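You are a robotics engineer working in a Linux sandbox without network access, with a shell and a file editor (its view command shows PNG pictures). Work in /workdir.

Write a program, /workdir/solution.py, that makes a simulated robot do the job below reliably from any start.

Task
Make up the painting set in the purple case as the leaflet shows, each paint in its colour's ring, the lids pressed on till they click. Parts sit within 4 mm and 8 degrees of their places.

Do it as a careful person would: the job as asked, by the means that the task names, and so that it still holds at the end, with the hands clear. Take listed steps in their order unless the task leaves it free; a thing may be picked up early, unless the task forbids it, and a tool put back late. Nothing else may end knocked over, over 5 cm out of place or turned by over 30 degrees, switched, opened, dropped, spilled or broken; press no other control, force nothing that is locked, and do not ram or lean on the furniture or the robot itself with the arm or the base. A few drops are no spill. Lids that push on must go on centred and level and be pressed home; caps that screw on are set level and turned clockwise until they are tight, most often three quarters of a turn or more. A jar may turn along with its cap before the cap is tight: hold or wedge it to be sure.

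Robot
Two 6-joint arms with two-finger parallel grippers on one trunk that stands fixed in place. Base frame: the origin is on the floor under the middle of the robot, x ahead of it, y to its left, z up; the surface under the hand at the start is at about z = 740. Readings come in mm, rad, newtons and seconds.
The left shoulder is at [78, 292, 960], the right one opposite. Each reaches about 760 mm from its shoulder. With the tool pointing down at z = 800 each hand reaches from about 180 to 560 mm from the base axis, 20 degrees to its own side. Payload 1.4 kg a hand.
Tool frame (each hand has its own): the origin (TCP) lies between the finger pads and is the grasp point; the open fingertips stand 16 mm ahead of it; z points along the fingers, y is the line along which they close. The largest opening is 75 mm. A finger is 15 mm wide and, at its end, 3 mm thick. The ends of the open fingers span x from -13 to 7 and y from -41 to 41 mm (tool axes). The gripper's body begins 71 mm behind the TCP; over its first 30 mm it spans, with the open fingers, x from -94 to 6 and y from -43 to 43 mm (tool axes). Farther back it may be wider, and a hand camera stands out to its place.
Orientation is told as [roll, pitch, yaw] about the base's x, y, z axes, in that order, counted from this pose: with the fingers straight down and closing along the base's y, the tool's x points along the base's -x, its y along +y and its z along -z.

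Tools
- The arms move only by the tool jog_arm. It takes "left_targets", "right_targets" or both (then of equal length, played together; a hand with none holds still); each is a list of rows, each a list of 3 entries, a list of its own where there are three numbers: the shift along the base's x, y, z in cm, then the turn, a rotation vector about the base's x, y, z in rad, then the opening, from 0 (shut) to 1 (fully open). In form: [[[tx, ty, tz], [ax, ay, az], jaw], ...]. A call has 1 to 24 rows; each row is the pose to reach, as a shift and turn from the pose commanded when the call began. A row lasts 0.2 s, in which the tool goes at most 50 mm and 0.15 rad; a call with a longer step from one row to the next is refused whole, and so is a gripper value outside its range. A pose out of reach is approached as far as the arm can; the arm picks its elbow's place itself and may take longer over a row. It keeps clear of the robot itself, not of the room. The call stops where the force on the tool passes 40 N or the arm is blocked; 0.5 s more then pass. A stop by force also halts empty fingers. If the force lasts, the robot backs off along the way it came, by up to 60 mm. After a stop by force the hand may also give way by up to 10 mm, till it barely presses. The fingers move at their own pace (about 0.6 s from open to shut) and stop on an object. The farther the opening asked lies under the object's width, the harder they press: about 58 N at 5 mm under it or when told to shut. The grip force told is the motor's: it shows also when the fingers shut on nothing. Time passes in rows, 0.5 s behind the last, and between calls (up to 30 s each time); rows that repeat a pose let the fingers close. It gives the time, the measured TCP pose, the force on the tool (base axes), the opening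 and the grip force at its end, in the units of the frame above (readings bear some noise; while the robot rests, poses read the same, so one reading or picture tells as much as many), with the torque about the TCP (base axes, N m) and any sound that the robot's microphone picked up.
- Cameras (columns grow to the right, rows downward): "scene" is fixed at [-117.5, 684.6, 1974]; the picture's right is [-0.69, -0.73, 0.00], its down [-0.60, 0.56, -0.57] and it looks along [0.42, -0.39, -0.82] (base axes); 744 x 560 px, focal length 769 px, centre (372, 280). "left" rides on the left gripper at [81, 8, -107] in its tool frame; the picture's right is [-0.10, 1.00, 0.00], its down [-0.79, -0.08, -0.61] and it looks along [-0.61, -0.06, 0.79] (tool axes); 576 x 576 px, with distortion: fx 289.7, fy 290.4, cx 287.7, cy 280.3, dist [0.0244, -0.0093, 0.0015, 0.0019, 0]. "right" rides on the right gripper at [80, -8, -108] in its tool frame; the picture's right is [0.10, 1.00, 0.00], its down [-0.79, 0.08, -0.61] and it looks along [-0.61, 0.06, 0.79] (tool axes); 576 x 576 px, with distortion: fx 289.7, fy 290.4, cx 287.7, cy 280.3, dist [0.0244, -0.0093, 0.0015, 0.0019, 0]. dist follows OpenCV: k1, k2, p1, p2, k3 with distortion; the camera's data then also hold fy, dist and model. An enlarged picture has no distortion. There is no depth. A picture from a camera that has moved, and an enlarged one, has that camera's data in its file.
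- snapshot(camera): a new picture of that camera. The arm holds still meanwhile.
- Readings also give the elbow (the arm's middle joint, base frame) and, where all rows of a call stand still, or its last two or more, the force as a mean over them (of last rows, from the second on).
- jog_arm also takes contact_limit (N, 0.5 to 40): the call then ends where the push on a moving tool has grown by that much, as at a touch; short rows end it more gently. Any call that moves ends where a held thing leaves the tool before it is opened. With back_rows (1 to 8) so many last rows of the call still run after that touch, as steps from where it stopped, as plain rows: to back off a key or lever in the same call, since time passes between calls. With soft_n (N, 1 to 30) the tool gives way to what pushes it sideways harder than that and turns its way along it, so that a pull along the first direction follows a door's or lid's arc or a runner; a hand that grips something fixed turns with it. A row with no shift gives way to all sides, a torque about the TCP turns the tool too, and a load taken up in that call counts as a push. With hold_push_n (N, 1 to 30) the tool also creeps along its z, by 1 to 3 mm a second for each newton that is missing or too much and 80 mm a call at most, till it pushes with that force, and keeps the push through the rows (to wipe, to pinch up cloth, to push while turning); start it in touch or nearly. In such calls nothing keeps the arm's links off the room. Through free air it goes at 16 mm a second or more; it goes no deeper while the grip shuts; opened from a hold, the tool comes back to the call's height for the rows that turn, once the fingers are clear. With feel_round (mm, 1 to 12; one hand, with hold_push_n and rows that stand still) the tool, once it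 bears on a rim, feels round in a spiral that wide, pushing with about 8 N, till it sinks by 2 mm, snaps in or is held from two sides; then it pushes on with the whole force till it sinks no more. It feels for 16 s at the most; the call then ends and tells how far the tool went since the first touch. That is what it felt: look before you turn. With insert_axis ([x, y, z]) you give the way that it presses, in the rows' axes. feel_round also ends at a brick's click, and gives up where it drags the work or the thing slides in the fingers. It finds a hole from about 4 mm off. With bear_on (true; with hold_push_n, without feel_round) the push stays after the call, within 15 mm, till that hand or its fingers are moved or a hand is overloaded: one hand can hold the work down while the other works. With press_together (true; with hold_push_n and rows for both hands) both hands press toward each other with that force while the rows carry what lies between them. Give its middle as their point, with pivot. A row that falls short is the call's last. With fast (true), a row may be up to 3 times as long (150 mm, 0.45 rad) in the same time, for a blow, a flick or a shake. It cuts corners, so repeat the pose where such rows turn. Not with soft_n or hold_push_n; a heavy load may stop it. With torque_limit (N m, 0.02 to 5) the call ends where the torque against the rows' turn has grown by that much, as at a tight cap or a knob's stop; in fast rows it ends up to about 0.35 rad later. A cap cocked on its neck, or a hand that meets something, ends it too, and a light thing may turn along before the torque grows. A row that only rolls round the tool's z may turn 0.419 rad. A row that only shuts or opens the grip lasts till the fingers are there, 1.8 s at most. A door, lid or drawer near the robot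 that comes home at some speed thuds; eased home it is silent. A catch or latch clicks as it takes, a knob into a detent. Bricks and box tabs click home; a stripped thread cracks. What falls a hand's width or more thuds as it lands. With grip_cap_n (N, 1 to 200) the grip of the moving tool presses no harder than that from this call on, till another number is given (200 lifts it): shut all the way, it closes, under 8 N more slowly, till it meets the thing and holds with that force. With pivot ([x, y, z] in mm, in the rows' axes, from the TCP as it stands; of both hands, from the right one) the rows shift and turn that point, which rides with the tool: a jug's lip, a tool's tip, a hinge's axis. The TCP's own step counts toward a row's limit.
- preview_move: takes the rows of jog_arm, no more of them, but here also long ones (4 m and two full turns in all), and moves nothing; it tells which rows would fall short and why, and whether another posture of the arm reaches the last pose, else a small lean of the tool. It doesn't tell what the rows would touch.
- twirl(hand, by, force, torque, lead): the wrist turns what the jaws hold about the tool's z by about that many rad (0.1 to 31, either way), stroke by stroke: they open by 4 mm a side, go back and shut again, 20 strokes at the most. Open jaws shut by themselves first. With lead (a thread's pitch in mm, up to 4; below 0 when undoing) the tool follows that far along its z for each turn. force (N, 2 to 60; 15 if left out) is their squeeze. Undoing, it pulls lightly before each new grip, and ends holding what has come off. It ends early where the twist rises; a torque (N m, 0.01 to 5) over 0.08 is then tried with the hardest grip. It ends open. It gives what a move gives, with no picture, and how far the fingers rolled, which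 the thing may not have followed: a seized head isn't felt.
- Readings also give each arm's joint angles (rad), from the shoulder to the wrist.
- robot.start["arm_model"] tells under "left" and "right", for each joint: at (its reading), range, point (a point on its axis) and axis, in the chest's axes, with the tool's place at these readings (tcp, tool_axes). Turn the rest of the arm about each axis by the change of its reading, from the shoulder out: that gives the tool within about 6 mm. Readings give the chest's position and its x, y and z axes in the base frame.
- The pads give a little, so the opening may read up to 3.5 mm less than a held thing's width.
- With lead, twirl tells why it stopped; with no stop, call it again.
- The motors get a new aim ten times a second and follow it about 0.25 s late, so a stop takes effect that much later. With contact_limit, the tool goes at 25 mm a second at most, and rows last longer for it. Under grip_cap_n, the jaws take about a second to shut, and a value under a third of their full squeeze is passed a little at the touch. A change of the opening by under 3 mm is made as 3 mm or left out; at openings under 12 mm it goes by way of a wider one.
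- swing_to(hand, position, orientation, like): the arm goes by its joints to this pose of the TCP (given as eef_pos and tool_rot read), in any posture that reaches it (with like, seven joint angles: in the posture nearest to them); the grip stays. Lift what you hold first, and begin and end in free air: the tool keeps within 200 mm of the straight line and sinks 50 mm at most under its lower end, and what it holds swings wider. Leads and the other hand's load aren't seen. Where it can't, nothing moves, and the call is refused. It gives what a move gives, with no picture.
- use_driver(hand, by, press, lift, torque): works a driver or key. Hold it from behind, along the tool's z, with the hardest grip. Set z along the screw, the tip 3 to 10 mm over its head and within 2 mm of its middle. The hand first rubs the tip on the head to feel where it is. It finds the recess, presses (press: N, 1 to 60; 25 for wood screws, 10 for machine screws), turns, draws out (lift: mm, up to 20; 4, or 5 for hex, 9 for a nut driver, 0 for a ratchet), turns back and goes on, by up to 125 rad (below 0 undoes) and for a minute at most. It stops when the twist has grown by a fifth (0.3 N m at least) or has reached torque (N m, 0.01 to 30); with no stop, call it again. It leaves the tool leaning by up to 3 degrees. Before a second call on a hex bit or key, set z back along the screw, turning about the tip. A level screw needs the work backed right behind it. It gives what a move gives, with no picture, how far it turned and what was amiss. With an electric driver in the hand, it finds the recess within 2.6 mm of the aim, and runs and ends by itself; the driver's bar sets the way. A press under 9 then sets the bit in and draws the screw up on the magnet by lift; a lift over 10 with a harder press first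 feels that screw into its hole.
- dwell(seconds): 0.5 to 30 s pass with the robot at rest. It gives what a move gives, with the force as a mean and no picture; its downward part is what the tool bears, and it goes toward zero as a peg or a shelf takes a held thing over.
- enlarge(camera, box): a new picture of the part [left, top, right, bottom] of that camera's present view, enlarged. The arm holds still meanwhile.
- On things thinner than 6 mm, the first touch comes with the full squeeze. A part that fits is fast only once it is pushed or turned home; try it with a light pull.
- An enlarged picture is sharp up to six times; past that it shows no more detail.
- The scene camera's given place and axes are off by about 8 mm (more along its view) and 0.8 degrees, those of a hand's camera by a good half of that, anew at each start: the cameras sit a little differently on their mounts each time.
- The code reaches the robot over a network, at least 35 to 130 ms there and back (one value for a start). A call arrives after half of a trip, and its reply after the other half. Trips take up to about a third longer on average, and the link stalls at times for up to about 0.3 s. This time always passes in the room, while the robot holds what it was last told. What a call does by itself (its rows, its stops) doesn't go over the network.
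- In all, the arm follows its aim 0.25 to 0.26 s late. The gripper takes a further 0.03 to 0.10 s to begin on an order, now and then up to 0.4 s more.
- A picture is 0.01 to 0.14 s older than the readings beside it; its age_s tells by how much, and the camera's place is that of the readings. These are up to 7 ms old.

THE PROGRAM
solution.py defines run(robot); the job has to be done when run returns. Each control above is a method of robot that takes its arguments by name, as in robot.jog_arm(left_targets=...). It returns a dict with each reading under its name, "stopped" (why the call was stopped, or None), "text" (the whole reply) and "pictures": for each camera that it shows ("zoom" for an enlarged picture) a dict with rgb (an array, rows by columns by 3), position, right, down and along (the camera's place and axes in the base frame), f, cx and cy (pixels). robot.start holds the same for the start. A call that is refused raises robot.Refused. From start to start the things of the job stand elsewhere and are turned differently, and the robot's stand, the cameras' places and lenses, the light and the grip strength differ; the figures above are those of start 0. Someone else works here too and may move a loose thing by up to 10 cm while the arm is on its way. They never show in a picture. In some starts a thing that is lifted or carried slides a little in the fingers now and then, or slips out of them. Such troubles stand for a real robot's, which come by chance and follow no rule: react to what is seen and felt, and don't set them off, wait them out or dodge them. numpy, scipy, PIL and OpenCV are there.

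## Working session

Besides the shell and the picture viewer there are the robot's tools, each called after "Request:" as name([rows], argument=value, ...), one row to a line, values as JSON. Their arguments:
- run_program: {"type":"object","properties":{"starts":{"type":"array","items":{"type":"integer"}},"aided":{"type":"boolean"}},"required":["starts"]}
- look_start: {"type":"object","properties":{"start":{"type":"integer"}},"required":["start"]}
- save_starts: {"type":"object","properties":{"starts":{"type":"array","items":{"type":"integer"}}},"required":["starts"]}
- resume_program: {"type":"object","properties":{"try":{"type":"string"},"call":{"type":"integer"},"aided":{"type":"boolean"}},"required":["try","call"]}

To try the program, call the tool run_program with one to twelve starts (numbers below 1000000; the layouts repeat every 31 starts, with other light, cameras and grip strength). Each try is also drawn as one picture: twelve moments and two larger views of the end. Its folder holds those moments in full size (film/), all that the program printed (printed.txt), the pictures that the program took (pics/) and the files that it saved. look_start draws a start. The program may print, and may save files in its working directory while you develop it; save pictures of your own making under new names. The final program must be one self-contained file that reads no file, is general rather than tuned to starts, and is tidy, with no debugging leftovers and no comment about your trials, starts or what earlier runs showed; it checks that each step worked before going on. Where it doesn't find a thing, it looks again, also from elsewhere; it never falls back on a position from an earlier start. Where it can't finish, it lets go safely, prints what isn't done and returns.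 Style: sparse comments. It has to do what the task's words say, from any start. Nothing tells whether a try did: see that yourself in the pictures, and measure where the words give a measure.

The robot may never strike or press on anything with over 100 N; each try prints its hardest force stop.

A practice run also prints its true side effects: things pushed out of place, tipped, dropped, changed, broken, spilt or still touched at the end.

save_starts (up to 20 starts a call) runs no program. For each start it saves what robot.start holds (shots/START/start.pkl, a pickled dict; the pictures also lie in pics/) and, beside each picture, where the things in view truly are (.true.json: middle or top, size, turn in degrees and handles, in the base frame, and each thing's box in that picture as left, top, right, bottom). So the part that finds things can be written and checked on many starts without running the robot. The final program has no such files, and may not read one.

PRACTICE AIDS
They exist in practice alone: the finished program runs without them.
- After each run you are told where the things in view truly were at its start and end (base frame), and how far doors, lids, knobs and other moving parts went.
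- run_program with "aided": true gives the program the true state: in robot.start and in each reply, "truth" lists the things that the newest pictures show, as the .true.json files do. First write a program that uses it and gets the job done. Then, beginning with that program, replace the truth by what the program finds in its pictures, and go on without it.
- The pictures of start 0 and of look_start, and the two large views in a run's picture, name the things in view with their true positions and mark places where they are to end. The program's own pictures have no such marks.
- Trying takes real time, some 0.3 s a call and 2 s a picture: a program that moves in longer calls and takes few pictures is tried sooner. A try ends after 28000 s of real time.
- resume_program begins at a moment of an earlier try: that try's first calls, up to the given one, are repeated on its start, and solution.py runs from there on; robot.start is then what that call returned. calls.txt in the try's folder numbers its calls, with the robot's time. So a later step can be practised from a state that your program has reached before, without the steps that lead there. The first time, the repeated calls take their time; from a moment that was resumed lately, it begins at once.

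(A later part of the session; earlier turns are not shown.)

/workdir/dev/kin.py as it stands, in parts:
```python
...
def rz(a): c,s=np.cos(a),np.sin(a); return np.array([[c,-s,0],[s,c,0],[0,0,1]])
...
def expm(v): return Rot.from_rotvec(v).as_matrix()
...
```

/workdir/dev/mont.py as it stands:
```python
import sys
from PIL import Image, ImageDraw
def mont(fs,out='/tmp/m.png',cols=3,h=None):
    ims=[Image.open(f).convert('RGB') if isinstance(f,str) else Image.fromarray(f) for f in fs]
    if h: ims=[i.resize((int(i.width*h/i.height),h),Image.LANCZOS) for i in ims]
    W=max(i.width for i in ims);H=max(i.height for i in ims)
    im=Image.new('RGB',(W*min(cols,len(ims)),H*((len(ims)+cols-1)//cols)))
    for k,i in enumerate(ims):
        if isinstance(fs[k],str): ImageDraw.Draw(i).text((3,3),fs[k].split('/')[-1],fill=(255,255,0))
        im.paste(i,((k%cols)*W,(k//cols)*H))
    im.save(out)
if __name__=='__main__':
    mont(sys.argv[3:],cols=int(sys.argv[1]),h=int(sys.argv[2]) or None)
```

Request:
run_program(starts=[1,29,11,22], aided=true)

```text
start 1: the program ran to its end; ended at 5 s after 25 calls; force stops 0; side effects: none; picture: runs/007_start1/film.png
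truly, at the start (base frame, mm): painting set case middle [512.0, 40.0, 749.0], turned 7.0 degrees; chunky plaster star middle [505.0, 277.0, 752.0], turned -11.0 degrees; chunky plaster butterfly middle [652.0, 337.0, 749.0], turned 167.0 degrees; chunky plaster daisy middle [319.0, 207.0, 749.0], turned 32.0 degrees; chunky plaster frog middle [377.0, 512.0, 749.0], turned -4.0 degrees; chunky plaster heart middle [704.0, 420.0, 749.0], turned 112.0 degrees; chunky plaster paw middle [394.0, 444.0, 751.0], turned 131.0 degrees; red paint pot middle [527.0, -155.0, 755.0], turned 100.0 degrees; yellow paint pot middle [484.0, -235.0, 755.0], turned 173.0 degrees; green paint pot middle [444.0, -130.0, 755.0], turned -81.0 degrees; blue paint pot middle [590.0, -390.0, 755.0], turned 162.0 degrees; pink paint pot middle [544.0, -232.0, 755.0], turned 142.0 degrees; chunky paint brush middle [289.0, 337.0, 757.0], turned 172.0 degrees; chunky paint brush middle [332.0, 331.0, 757.0], turned 172.0 degrees; paint pot lid middle [292.0, 39.0, 746.0], turned 70.0 degrees; paint pot lid middle [658.0, -250.0, 746.0], turned -142.0 degrees
truly, at the end (base frame, mm): painting set case middle [512.0, 40.0, 749.0], turned 7.0 degrees; chunky plaster star middle [505.0, 277.0, 752.0], turned -11.0 degrees; chunky plaster butterfly middle [652.0, 337.0, 749.0], turned 167.0 degrees; chunky plaster daisy middle [319.0, 207.0, 749.0], turned 32.0 degrees; chunky plaster frog middle [377.0, 512.0, 749.0], turned -4.0 degrees; chunky plaster heart middle [704.0, 420.0, 749.0], turned 112.0 degrees; chunky plaster paw middle [394.0, 444.0, 751.0], turned 131.0 degrees; red paint pot middle [527.0, -155.0, 755.0], turned 100.0 degrees; yellow paint pot middle [484.0, -235.0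, 755.0], turned 173.0 degrees; green paint pot middle [444.0, -130.0, 755.0], turned -81.0 degrees; blue paint pot middle [590.0, -390.0, 755.0], turned 162.0 degrees; pink paint pot middle [544.0, -232.0, 755.0], turned 142.0 degrees; chunky paint brush middle [289.0, 337.0, 757.0], turned 172.0 degrees; chunky paint brush middle [332.0, 331.0, 757.0], turned 172.0 degrees; paint pot lid middle [292.0, 39.0, 746.0], turned 70.0 degrees; paint pot lid middle [658.0, -250.0, 746.0], turned -142.0 degrees
[  37.91082805  421.94062133 1024.75763266]
 t 2.1 pos [  38.7  423.7 1023.5] err [ 0.8  1.8 -1.3] [ 0.23 -0.19 -0.32] F [1.8, 0.2, -1.3] open 75.0 0.1 None
[  37.91082805 -421.94062133 1024.75763266]
 t 3.7 pos [  37.5 -424.7 1024.9] err [-0.4 -2.8  0.1] [-0.54  0.38  0.42] F [2.2, -0.2, -1.7] open 75.0 0.2 None

start 29: the program ran to its end; ended at 5 s after 25 calls; force stops 0; side effects: none; picture: runs/007_start29/film.png
truly, at the start (base frame, mm): painting set case middle [394.0, 126.0, 749.0], turned -177.0 degrees; chunky plaster star middle [528.0, 364.0, 749.0], turned 163.0 degrees; chunky plaster butterfly middle [565.0, 544.0, 749.0], turned 137.0 degrees; chunky plaster daisy middle [231.0, 613.0, 749.0], turned 101.0 degrees; chunky plaster frog middle [425.0, 648.0, 749.0], turned -150.0 degrees; chunky plaster heart middle [349.0, 342.0, 752.0], turned -94.0 degrees; chunky plaster paw middle [359.0, 419.0, 752.0], turned 170.0 degrees; red paint pot middle [224.0, -278.0, 755.0], turned -128.0 degrees; yellow paint pot middle [417.0, -147.0, 755.0], turned 33.0 degrees; green paint pot middle [330.0, -226.0, 755.0], turned -84.0 degrees; blue paint pot middle [544.0, -320.0, 755.0], turned 134.0 degrees; pink paint pot middle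 [350.0, -75.0, 755.0], turned 106.0 degrees; chunky paint brush middle [208.0, 487.0, 757.0], turned 177.0 degrees; chunky paint brush middle [252.0, 485.0, 757.0], turned 177.0 degrees; paint pot lid middle [281.0, -135.0, 746.0], turned -136.0 degrees; paint pot lid middle [511.0, -240.0, 746.0], turned -146.0 degrees
truly, at the end (base frame, mm): painting set case middle [394.0, 126.0, 749.0], turned -177.0 degrees; chunky plaster star middle [528.0, 364.0, 749.0], turned 163.0 degrees; chunky plaster butterfly middle [565.0, 544.0, 749.0], turned 137.0 degrees; chunky plaster daisy middle [231.0, 613.0, 749.0], turned 101.0 degrees; chunky plaster frog middle [425.0, 648.0, 749.0], turned -150.0 degrees; chunky plaster heart middle [349.0, 342.0, 752.0], turned -94.0 degrees; chunky plaster paw middle [359.0, 419.0, 752.0], turned 170.0 degrees; red paint pot middle [224.0, -278.0, 755.0], turned -128.0 degrees; yellow paint pot middle [417.0, -147.0, 755.0], turned 33.0 degrees; green paint pot middle [330.0, -226.0, 755.0], turned -84.0 degrees; blue paint pot middle [544.0, -320.0, 755.0], turned 134.0 degrees; pink paint pot middle [350.0, -75.0, 755.0], turned 106.0 degrees; chunky paint brush middle [208.0, 487.0, 757.0], turned 177.0 degrees; chunky paint brush middle [252.0, 485.0, 757.0], turned 177.0 degrees; paint pot lid middle [281.0, -135.0, 746.0], turned -136.0 degrees; paint pot lid middle [511.0, -240.0, 746.0], turned -146.0 degrees
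[  37.91082805  421.94062133 1024.75763266]
 t 1.8 pos [  37.4  424.6 1025.3] err [-0.5  2.7  0.5] [ 0.57  0.22 -0.38] F [0.8, 0.7, 1.0] open 74.9 0.1 None
[  37.91082805 -421.94062133 1024.75763266]
 t 3.5 pos [  37.2 -424.2 1025.3] err [-0.7 -2.3  0.5] [-0.33  0.23  0.26] F [1.5, -2.3, 2.7] open 74.9 0.0 None

start 11: the program ran to its end; ended at 6 s after 25 calls; force stops 0; side effects: none; picture: runs/007_start11/film.png
truly, at the start (base frame, mm): painting set case middle [463.0, 108.0, 749.0], turned 164.0 degrees; chunky plaster star middle [445.0, 329.0, 752.0], turned -18.0 degrees; chunky plaster butterfly middle [347.0, 522.0, 749.0], turned -118.0 degrees; chunky plaster daisy middle [665.0, 380.0, 749.0], turned 109.0 degrees; chunky plaster frog middle [411.0, 394.0, 752.0], turned -170.0 degrees; chunky plaster heart middle [512.0, 463.0, 752.0], turned -128.0 degrees; chunky plaster paw middle [649.0, 496.0, 749.0], turned -149.0 degrees; red paint pot middle [526.0, -110.0, 755.0], turned -43.0 degrees; yellow paint pot middle [635.0, -278.0, 755.0], turned -65.0 degrees; green paint pot middle [285.0, -76.0, 755.0], turned -90.0 degrees; blue paint pot middle [407.0, -81.0, 755.0], turned -71.0 degrees; pink paint pot middle [606.0, -187.0, 755.0], turned -139.0 degrees; chunky paint brush middle [285.0, 335.0, 757.0], turned -180.0 degrees; chunky paint brush middle [329.0, 335.0, 757.0], turned -180.0 degrees; paint pot lid middle [411.0, -169.0, 746.0], turned -51.0 degrees; paint pot lid middle [624.0, -85.0, 746.0], turned -99.0 degrees
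truly, at the end (base frame, mm): painting set case middle [463.0, 108.0, 749.0], turned 164.0 degrees; chunky plaster star middle [445.0, 329.0, 752.0], turned -18.0 degrees; chunky plaster butterfly middle [347.0, 522.0, 749.0], turned -118.0 degrees; chunky plaster daisy middle [665.0, 380.0, 749.0], turned 109.0 degrees; chunky plaster frog middle [411.0, 394.0, 752.0], turned -170.0 degrees; chunky plaster heart middle [512.0, 463.0, 752.0], turned -128.0 degrees; chunky plaster paw middle [649.0, 496.0, 749.0], turned -149.0 degrees; red paint pot middle [526.0, -110.0, 755.0], turned -43.0 degrees; yellow paint pot middle [635.0, -278.0, 755.0], turned -65.0 degrees; green paint pot middle [285.0, -76.0, 755.0], turned -90.0 degrees; blue paint pot middle [407.0, -81.0, 755.0], turned -71.0 degrees; pink paint pot middle [606.0, -187.0, 755.0], turned -139.0 degrees; chunky paint brush middle [285.0, 335.0, 757.0], turned -180.0 degrees; chunky paint brush middle [329.0, 335.0, 757.0], turned -180.0 degrees; paint pot lid middle [411.0, -169.0, 746.0], turned -51.0 degrees; paint pot lid middle [624.0, -85.0, 746.0], turned -99.0 degrees
[  37.91082805  421.94062133 1024.75763266]
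 t 2.1 pos [  39.2  422.7 1023.2] err [ 1.3  0.8 -1.6] [-0.41 -0.19 -0.59] F [-1.3, -1.4, -4.2] open 74.9 0.1 None
[  37.91082805 -421.94062133 1024.75763266]
 t 3.8 pos [  37.1 -424.1 1025.1] err [-0.8 -2.2  0.3] [-0.03  0.29  0.53] F [0.5, -2.1, 1.7] open 74.9 0.0 None

start 22: the program ran to its end; ended at 6 s after 25 calls; force stops 0; side effects: none; picture: runs/007_start22/film.png
truly, at the start (base frame, mm): painting set case middle [447.0, -70.0, 749.0], turned 86.0 degrees; chunky plaster star middle [423.0, 165.0, 752.0], turned -60.0 degrees; chunky plaster butterfly middle [273.0, 87.0, 749.0], turned -173.0 degrees; chunky plaster daisy middle [633.0, 242.0, 749.0], turned 116.0 degrees; chunky plaster frog middle [633.0, 120.0, 749.0], turned 19.0 degrees; chunky plaster heart middle [650.0, 365.0, 749.0], turned 149.0 degrees; red paint pot middle [549.0, -357.0, 755.0], turned 23.0 degrees; yellow paint pot middle [576.0, -422.0, 755.0], turned 154.0 degrees; green paint pot middle [474.0, -550.0, 755.0], turned -61.0 degrees; blue paint pot middle [238.0, -350.0, 755.0], turned 153.0 degrees; pink paint pot middle [346.0, -301.0, 755.0], turned -79.0 degrees; chunky paint brush middle [268.0, 197.0, 757.0], turned 177.0 degrees; chunky paint brush middle [312.0, 195.0, 757.0], turned 177.0 degrees; paint pot lid middle [269.0, -412.0, 746.0], turned 76.0 degrees; paint pot lid middle [487.0, -449.0, 746.0], turned 125.0 degrees; paint pot lid middle [354.0, -448.0, 746.0], turned -79.0 degrees
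truly, at the end (base frame, mm): painting set case middle [447.0, -70.0, 749.0], turned 86.0 degrees; chunky plaster star middle [423.0, 165.0, 752.0], turned -60.0 degrees; chunky plaster butterfly middle [273.0, 87.0, 749.0], turned -173.0 degrees; chunky plaster daisy middle [633.0, 242.0, 749.0], turned 116.0 degrees; chunky plaster frog middle [633.0, 120.0, 749.0], turned 19.0 degrees; chunky plaster heart middle [650.0, 365.0, 749.0], turned 149.0 degrees; chunky plaster paw middle [357.0, 441.0, 749.0], turned -37.0 degrees; red paint pot middle [549.0, -357.0, 755.0], turned 23.0 degrees; yellow paint pot middle [576.0, -422.0, 755.0], turned 154.0 degrees; green paint pot middle [474.0, -550.0, 755.0], turned -61.0 degrees; blue paint pot middle [238.0, -350.0, 755.0], turned 153.0 degrees; pink paint pot middle [346.0, -301.0, 755.0], turned -79.0 degrees; chunky paint brush middle [268.0, 197.0, 757.0], turned 177.0 degrees; chunky paint brush middle [312.0, 195.0, 757.0], turned 177.0 degrees; paint pot lid middle [269.0, -412.0, 746.0], turned 76.0 degrees; paint pot lid middle [487.0, -449.0, 746.0], turned 125.0 degrees
[  37.91082805  421.94062133 1024.75763266]
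 t 2.4 pos [  40.2  423.9 1025. ] err [2.3 2.  0.2] [ 0.23 -0.19  0.6 ] F [1.5, 0.8, 0.5] open 75.1 0.0 None
[  37.91082805 -421.94062133 1024.75763266]
 t 4.6 pos [  37.6 -425.3 1025.8] err [-0.3 -3.4  1. ] [-0.34  0.17  0.73] F [-0.6, -1.3, 1.8] open 75.1 0.0 None
```

```bash
cd /workdir; python3 -c "
import sys,pickle; sys.path.insert(0,'dev')
from mont import mont
L=pickle.load(open('runs/007_start29/log.pkl','rb'))
L2=pickle.load(open('runs/007_start11/log.pkl','rb'))
ims=[L[0]['pic']['rgb'],L[1]['pic']['rgb'],L2[1]['pic']['rgb'],L2[2]['pic']['rgb'],L2[3]['pic']['rgb'],L2[5]['pic']['rgb']]
mont(ims)
mont([l['pic']['rgb'][100:460,192:552] for l in L2[8:15]+L2[18:20]+L2[21:22]]+[l['pic']['rgb'][100:460,192:552] for l in L[8:15]+L[18:20]+L[21:22]],out='/tmp/m2.png',cols=5)
"
```

```text
(no output)
```

View /tmp/m.png

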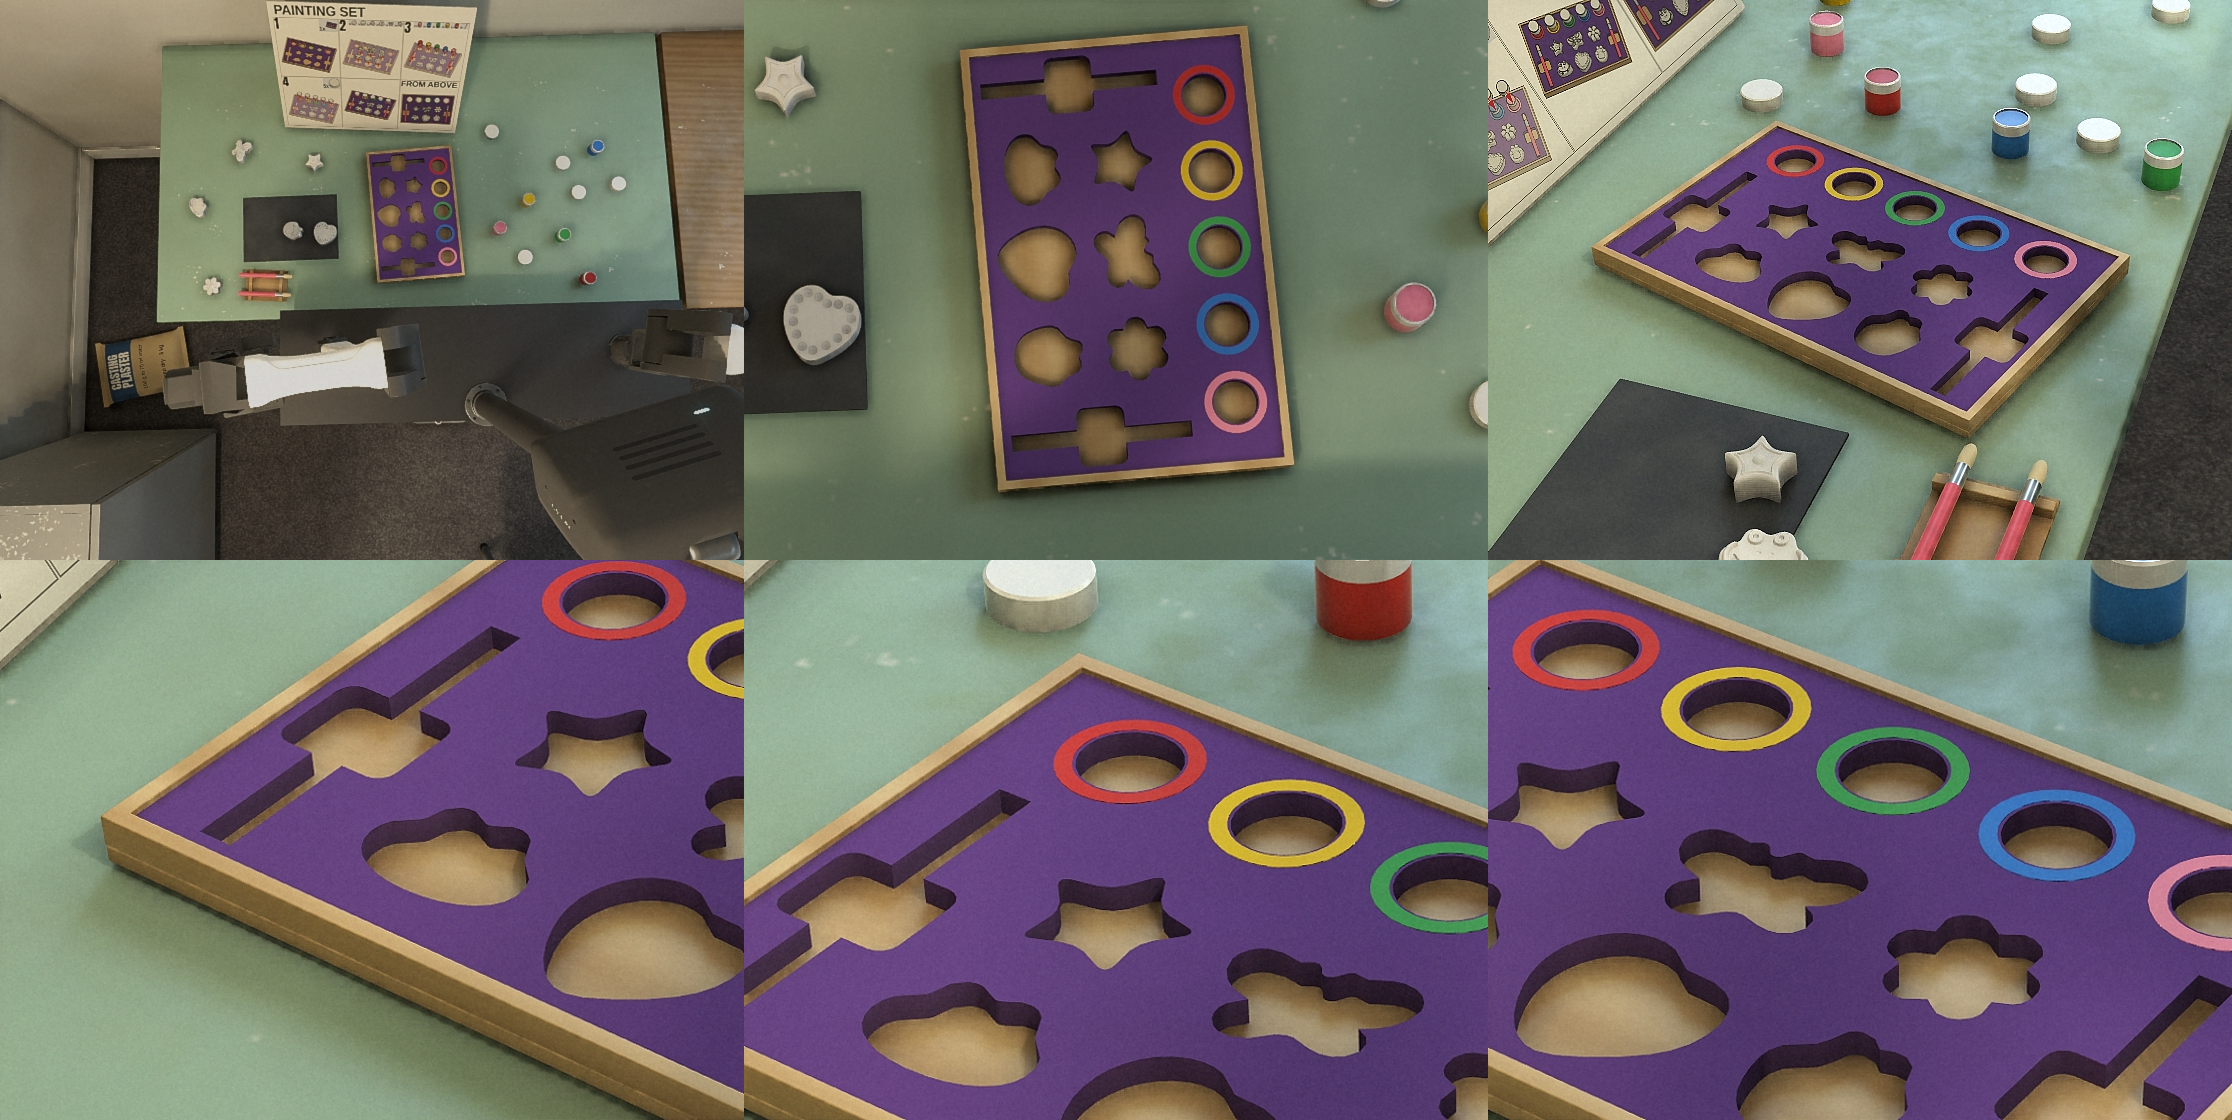

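View /tmp/m2.png

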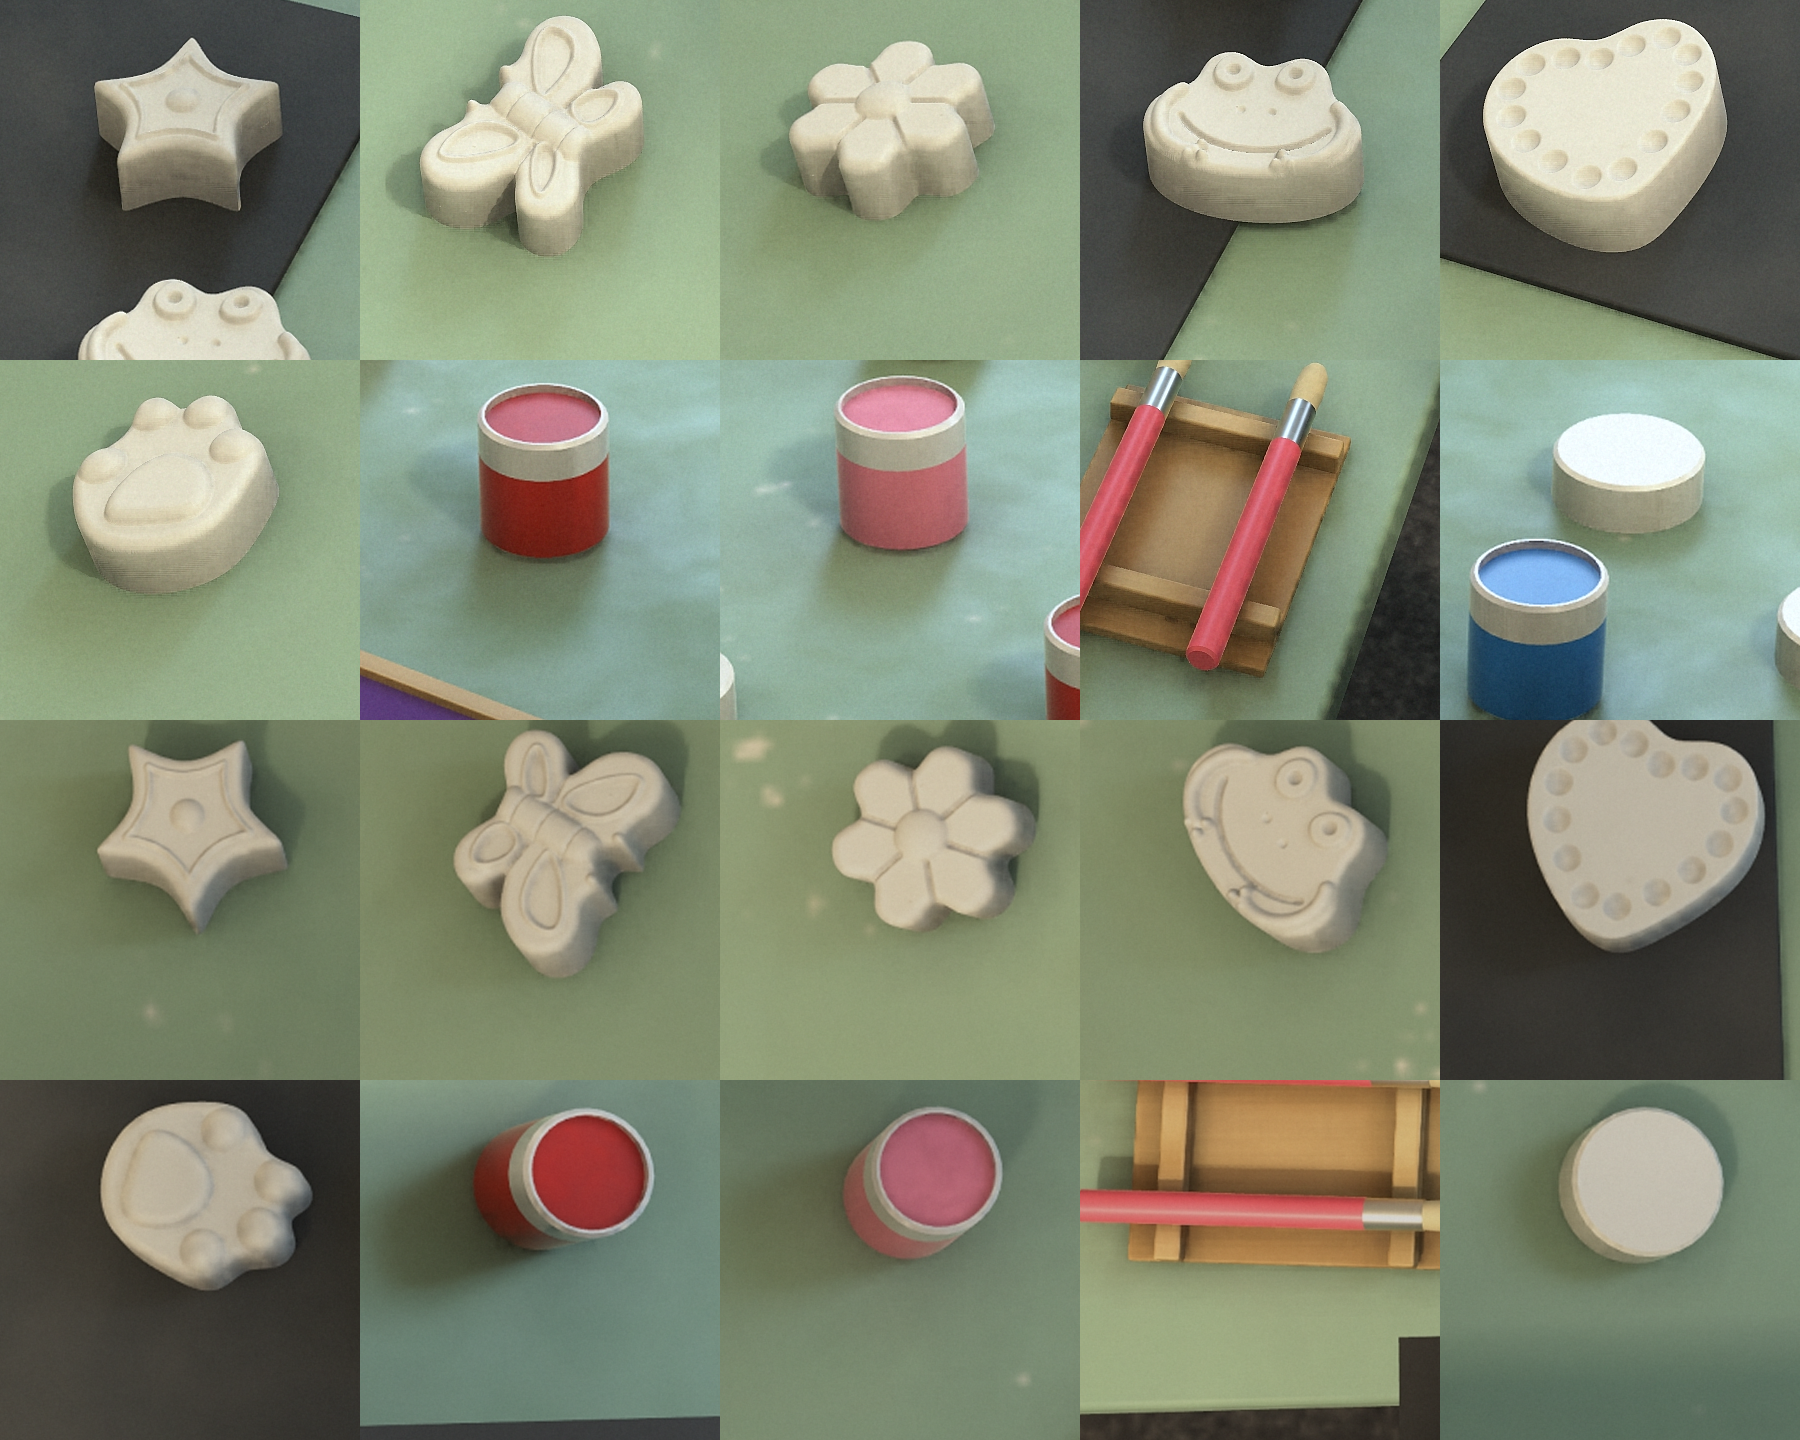

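```bash
cd /workdir; cat > dev/cam.py <<'E'
import numpy as np, cv2
from kin import *
from scipy.ndimage import map_coordinates
class Cam:
    def __init__(s,p):
        s.rgb=p['rgb']; s.o=np.array(p['position'],float)
        C=np.array([p['right'],p['down'],p['along']],float); u,_,vt=np.linalg.svd(C); s.C=u@vt
        s.f=p['f']; s.c=np.array([p['cx'],p['cy']])-0.5
    def proj(s,P):
        v=(np.asarray(P)-s.o)@s.C.T; return s.f*v[...,:2]/v[...,2:]+s.c
    def ray(s,u):
        u=np.asarray(u,float); return np.concatenate([(u-s.c)/s.f,np.ones(u.shape[:-1]+(1,))],-1)@s.C
    def plane(s,u,z):
        d=s.ray(u); return s.o+d*((z-s.o[2])/d[...,2:])
    def moved(s,x,about=None):
        import copy
        n=copy.copy(s); D=expm(x[3:6]); about=s.o if about is None else about
        n.o=about+D@(s.o-about)+x[:3]; n.C=s.C@D.T; return n
    def ortho(s,c,yaw,z,w,h,res):
        X,Y=np.meshgrid(np.arange(-w/2,w/2,res)+res/2,-(np.arange(-h/2,h/2,res)+res/2))
        P=np.stack([X,Y,0*X],-1)@rz(yaw).T+[c[0],c[1],z]
        u=s.proj(P).astype(np.float32); return cv2.remap(s.rgb,u[...,0],u[...,1],cv2.INTER_CUBIC)
E
cat > dev/m1.py <<'E'
import sys,pickle; sys.path.insert(0,'dev')
from cam import *
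from scipy.optimize import least_squares
from mont import mont
L=pickle.load(open('runs/007_start29/log.pkl','rb'));T=L[-1][0]
c=Cam(L[1]['pic']); yaw=np.radians(T['yaw'])
P=np.array([[160,104,9],[-160,104,9],[-160,-104,9],[160,-104,9]])@rz(yaw).T+T['centre']
print(c.proj(P))
im=c.ortho(T['centre'],yaw,758,360,240,0.2)
cv2.imwrite('/tmp/m.png',im[...,::-1])
E
python3 dev/m1.py
```

```text
[[540.47775116 489.0884087 ]
 [497.54204944  49.53583654]
 [209.86565171  70.40212681]
 [243.49373764 511.3340329 ]]
```

View /tmp/m.png

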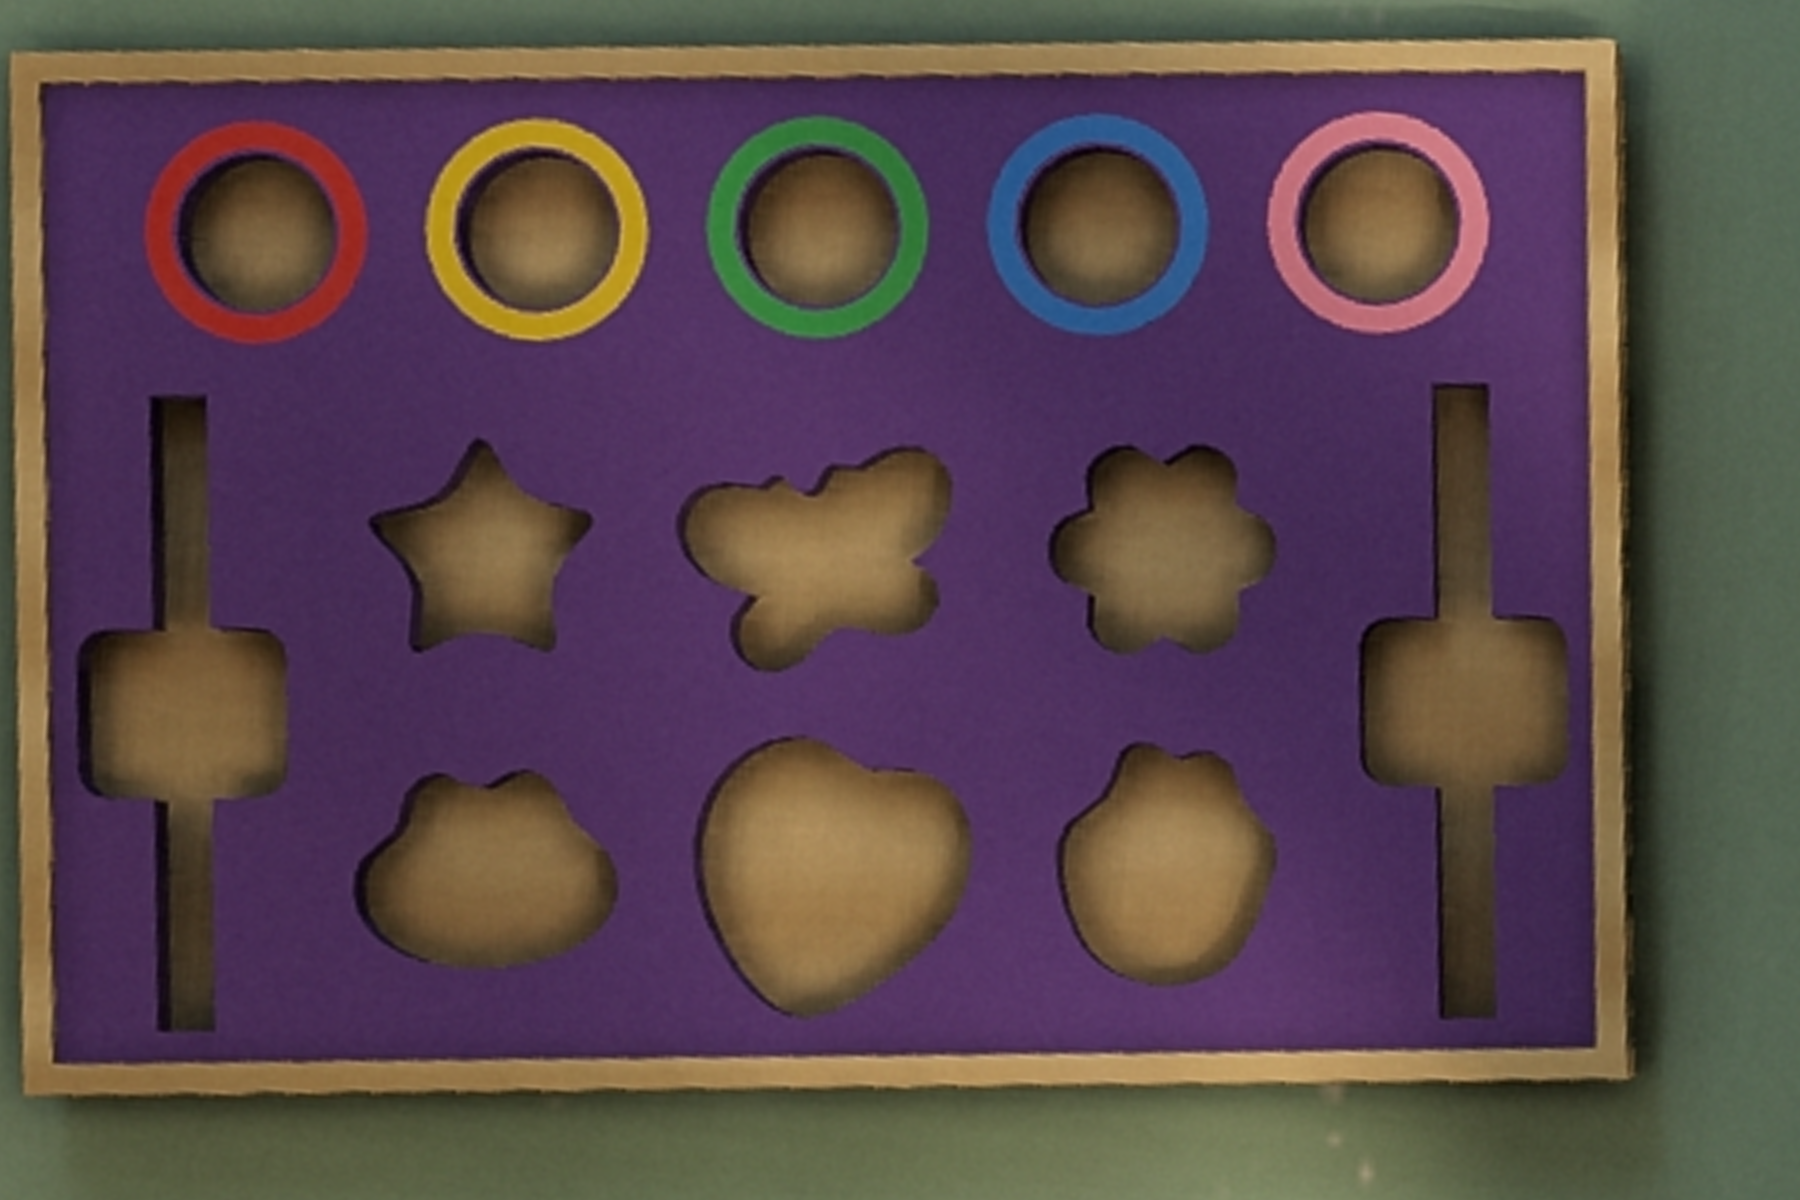

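```bash
cd /workdir; cat > dev/m2.py <<'E'
import sys,pickle; sys.path.insert(0,'dev')
from cam import *
from scipy.optimize import least_squares
from mont import mont
def feat(rgb,s=1.0):
    return cv2.GaussianBlur(np.log(rgb.astype(np.float32)+12),(0,0),s)
def search(cam,F,P,Nn,rng,chroma=False):
    u=cam.proj(P); T=np.cross([0,0,1.],Nn); t=cam.proj(P+0.1*T)-u; t/=np.linalg.norm(t,axis=1)[:,None]
    n=np.stack([t[:,1],-t[:,0]],1); n*=np.sign(((cam.proj(P+0.1*Nn)-u)*n).sum(1))[:,None]
    s=np.arange(-rng,rng+.1,.5); X=(u[:,None]+s[None,:,None]*n[:,None]).astype(np.float32)
    v=cv2.remap(F,X[...,0],X[...,1],cv2.INTER_LINEAR,borderMode=cv2.BORDER_REPLICATE)
    if chroma: v=v-v.mean(2,keepdims=True)*chroma
    g=np.linalg.norm(v[:,2:]-v[:,:-2],axis=2); k=g[:,1:-1].argmax(1)+1; i=np.arange(len(k))
    a,b,c=g[i,k-1],g[i,k],g[i,k+1]; d=s[k+1]+.5*np.clip(.5*(a-c)/(a-2*b+c-1e-9),-1,1)
    H,W=F.shape[:2]; ok=(u>rng+2).all(1)&(u[:,0]<W-rng-3)&(u[:,1]<H-rng-3)&(b>0.05)
    return u+d[:,None]*n,n,ok,b
a=np.linspace(0,2*np.pi,40,endpoint=False); circ=np.stack([np.cos(a),np.sin(a),0*a],1)
def model(m):
    pitch,yr,R,zf=m
    P=[circ*R+[pitch*k,yr,zf] for k in range(-2,3)];N=[circ]*5
    for ax,h,l in((0,160,104),(1,104,160)):
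        for sg in(-1,1):
            t=np.linspace(-l+3,l-3,60); p=np.zeros((60,3));p[:,ax]=sg*h;p[:,1-ax]=t;p[:,2]=18;n=np.zeros((60,3));n[:,ax]=sg
            P.append(p);N.append(n)
    return np.concatenate(P),np.concatenate(N)
if __name__=='__main__':
  sets=[]
  for s in(1,29,11,22):
    L=pickle.load(open(f'runs/007_start{s}/log.pkl','rb'));T=L[-1][0]
    Y=rz(np.radians(T['yaw']));c0=np.array(T['centre'])-[0,0,9]
    cams=[]
    for l in L[1:8]:
        c=Cam(l['pic']);c.o=Y.T@(c.o-c0);c.C=c.C@Y;c.F=feat(c.rgb);cams.append(c)
    # coarse: purple rectangle in ortho
    im=cams[0].ortho([0,0],0,17,440,320,.5).astype(int); mk=((np.minimum(im[...,0],im[...,2])-im[...,1])>10).astype(np.uint8)
    cs=max(cv2.findContours(mk,cv2.RETR_EXTERNAL,cv2.CHAIN_APPROX_NONE)[0],key=cv2.contourArea)
    bx=cv2.boxPoints(cv2.minAreaRect(cs)); bx=np.c_[bx[:,0]*.5-220,160-bx[:,1]*.5,np.full(4,17)]
    tg=np.c_[np.sign(bx[:,:2])*[154,98],np.full(4,17)]; u=cams[0].proj(bx)
    x=least_squares(lambda x:np.r_[(cams[0].moved(x).proj(tg)-u).ravel(),x[:3]/8,x[3:]/.014],np.zeros(6)).x
    sets.append([cams,x])
  m=np.array([56,68,22,16.])
  for it,rng in enumerate([8,5,4,3,3]):
    P,N=model(m); obs=[]
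    for k,(cams,x) in enumerate(sets):
        for c in cams[(0 if it<2 else 1):(1 if it<2 else 7)]:
            cc=c.moved(x); u,n,ok,b=search(cc,c.F,P,N,rng); obs.append((k,c,u[ok],n[ok],ok))
    def res(z):
        P,_=model(z[:4]); r=[((c.moved(z[4+6*k:10+6*k]).proj(P[ok])-u)*n).sum(1) for k,c,u,n,ok in obs]
        X=z[4:].reshape(-1,6)
        return np.concatenate(r+[(X[:,:3]/8).ravel(),(X[:,3:]/.014).ravel()])
    z=least_squares(res,np.r_[m,np.concatenate([x for _,x in sets])],loss='soft_l1',f_scale=.5,x_scale='jac').x
    m=z[:4]
    for k in range(len(sets)): sets[k][1]=z[4+6*k:10+6*k]
    print(m,np.median(abs(res(z))))
  for _,x in sets: print(np.round(x[:3],1),np.round(np.degrees(x[3:]),2))
  pickle.dump([[c.moved(x) for c in cams] for cams,x in sets],open('/tmp/cams.pkl','wb'))
E
python3 dev/m2.py
```

```text
[55.40370921 67.94954057 20.51433284 15.53414412] 1.1197167503358696
[55.66462029 68.25786916 21.43665414 15.37185657] 0.4471580119712577
[55.982585   68.13882738 21.89825937 15.62668067] 0.47834176147166907
[56.0719636  68.0514383  22.01124944 15.58860129] 0.389867907753944
[56.0845286  68.02350047 22.02442268 15.57660479] 0.4057018545238548
[-1.9 -3.1  6.8] [-0.03  0.02 -0.05]
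[3.4 2.5 4.1] [-0.59 -0.56 -0.58]
[-16.2 -48.2   9.2] [ 0.95 -1.52 -1.2 ]
[-17.8   1.3  27.3] [0.52 0.8  0.39]
```

```bash
cd /workdir; cat > dev/m3.py <<'E'
import sys,pickle; sys.path.insert(0,'dev')
from m2 import *
S=pickle.load(open('/tmp/cams.pkl','rb'))
P,N=model([56,68,22,15.6]); ims=[]
for cams in S[1:]:
  for c in (cams[0],cams[2]):
    im=c.rgb.copy()
    for u in c.proj(P): cv2.circle(im,tuple((u*16).round().astype(int)),14,(0,255,255),-1,cv2.LINE_AA,4)
    ims.append(im)
mont(ims,cols=2)
E
python3 dev/m3.py
```

```text
(no output)
```

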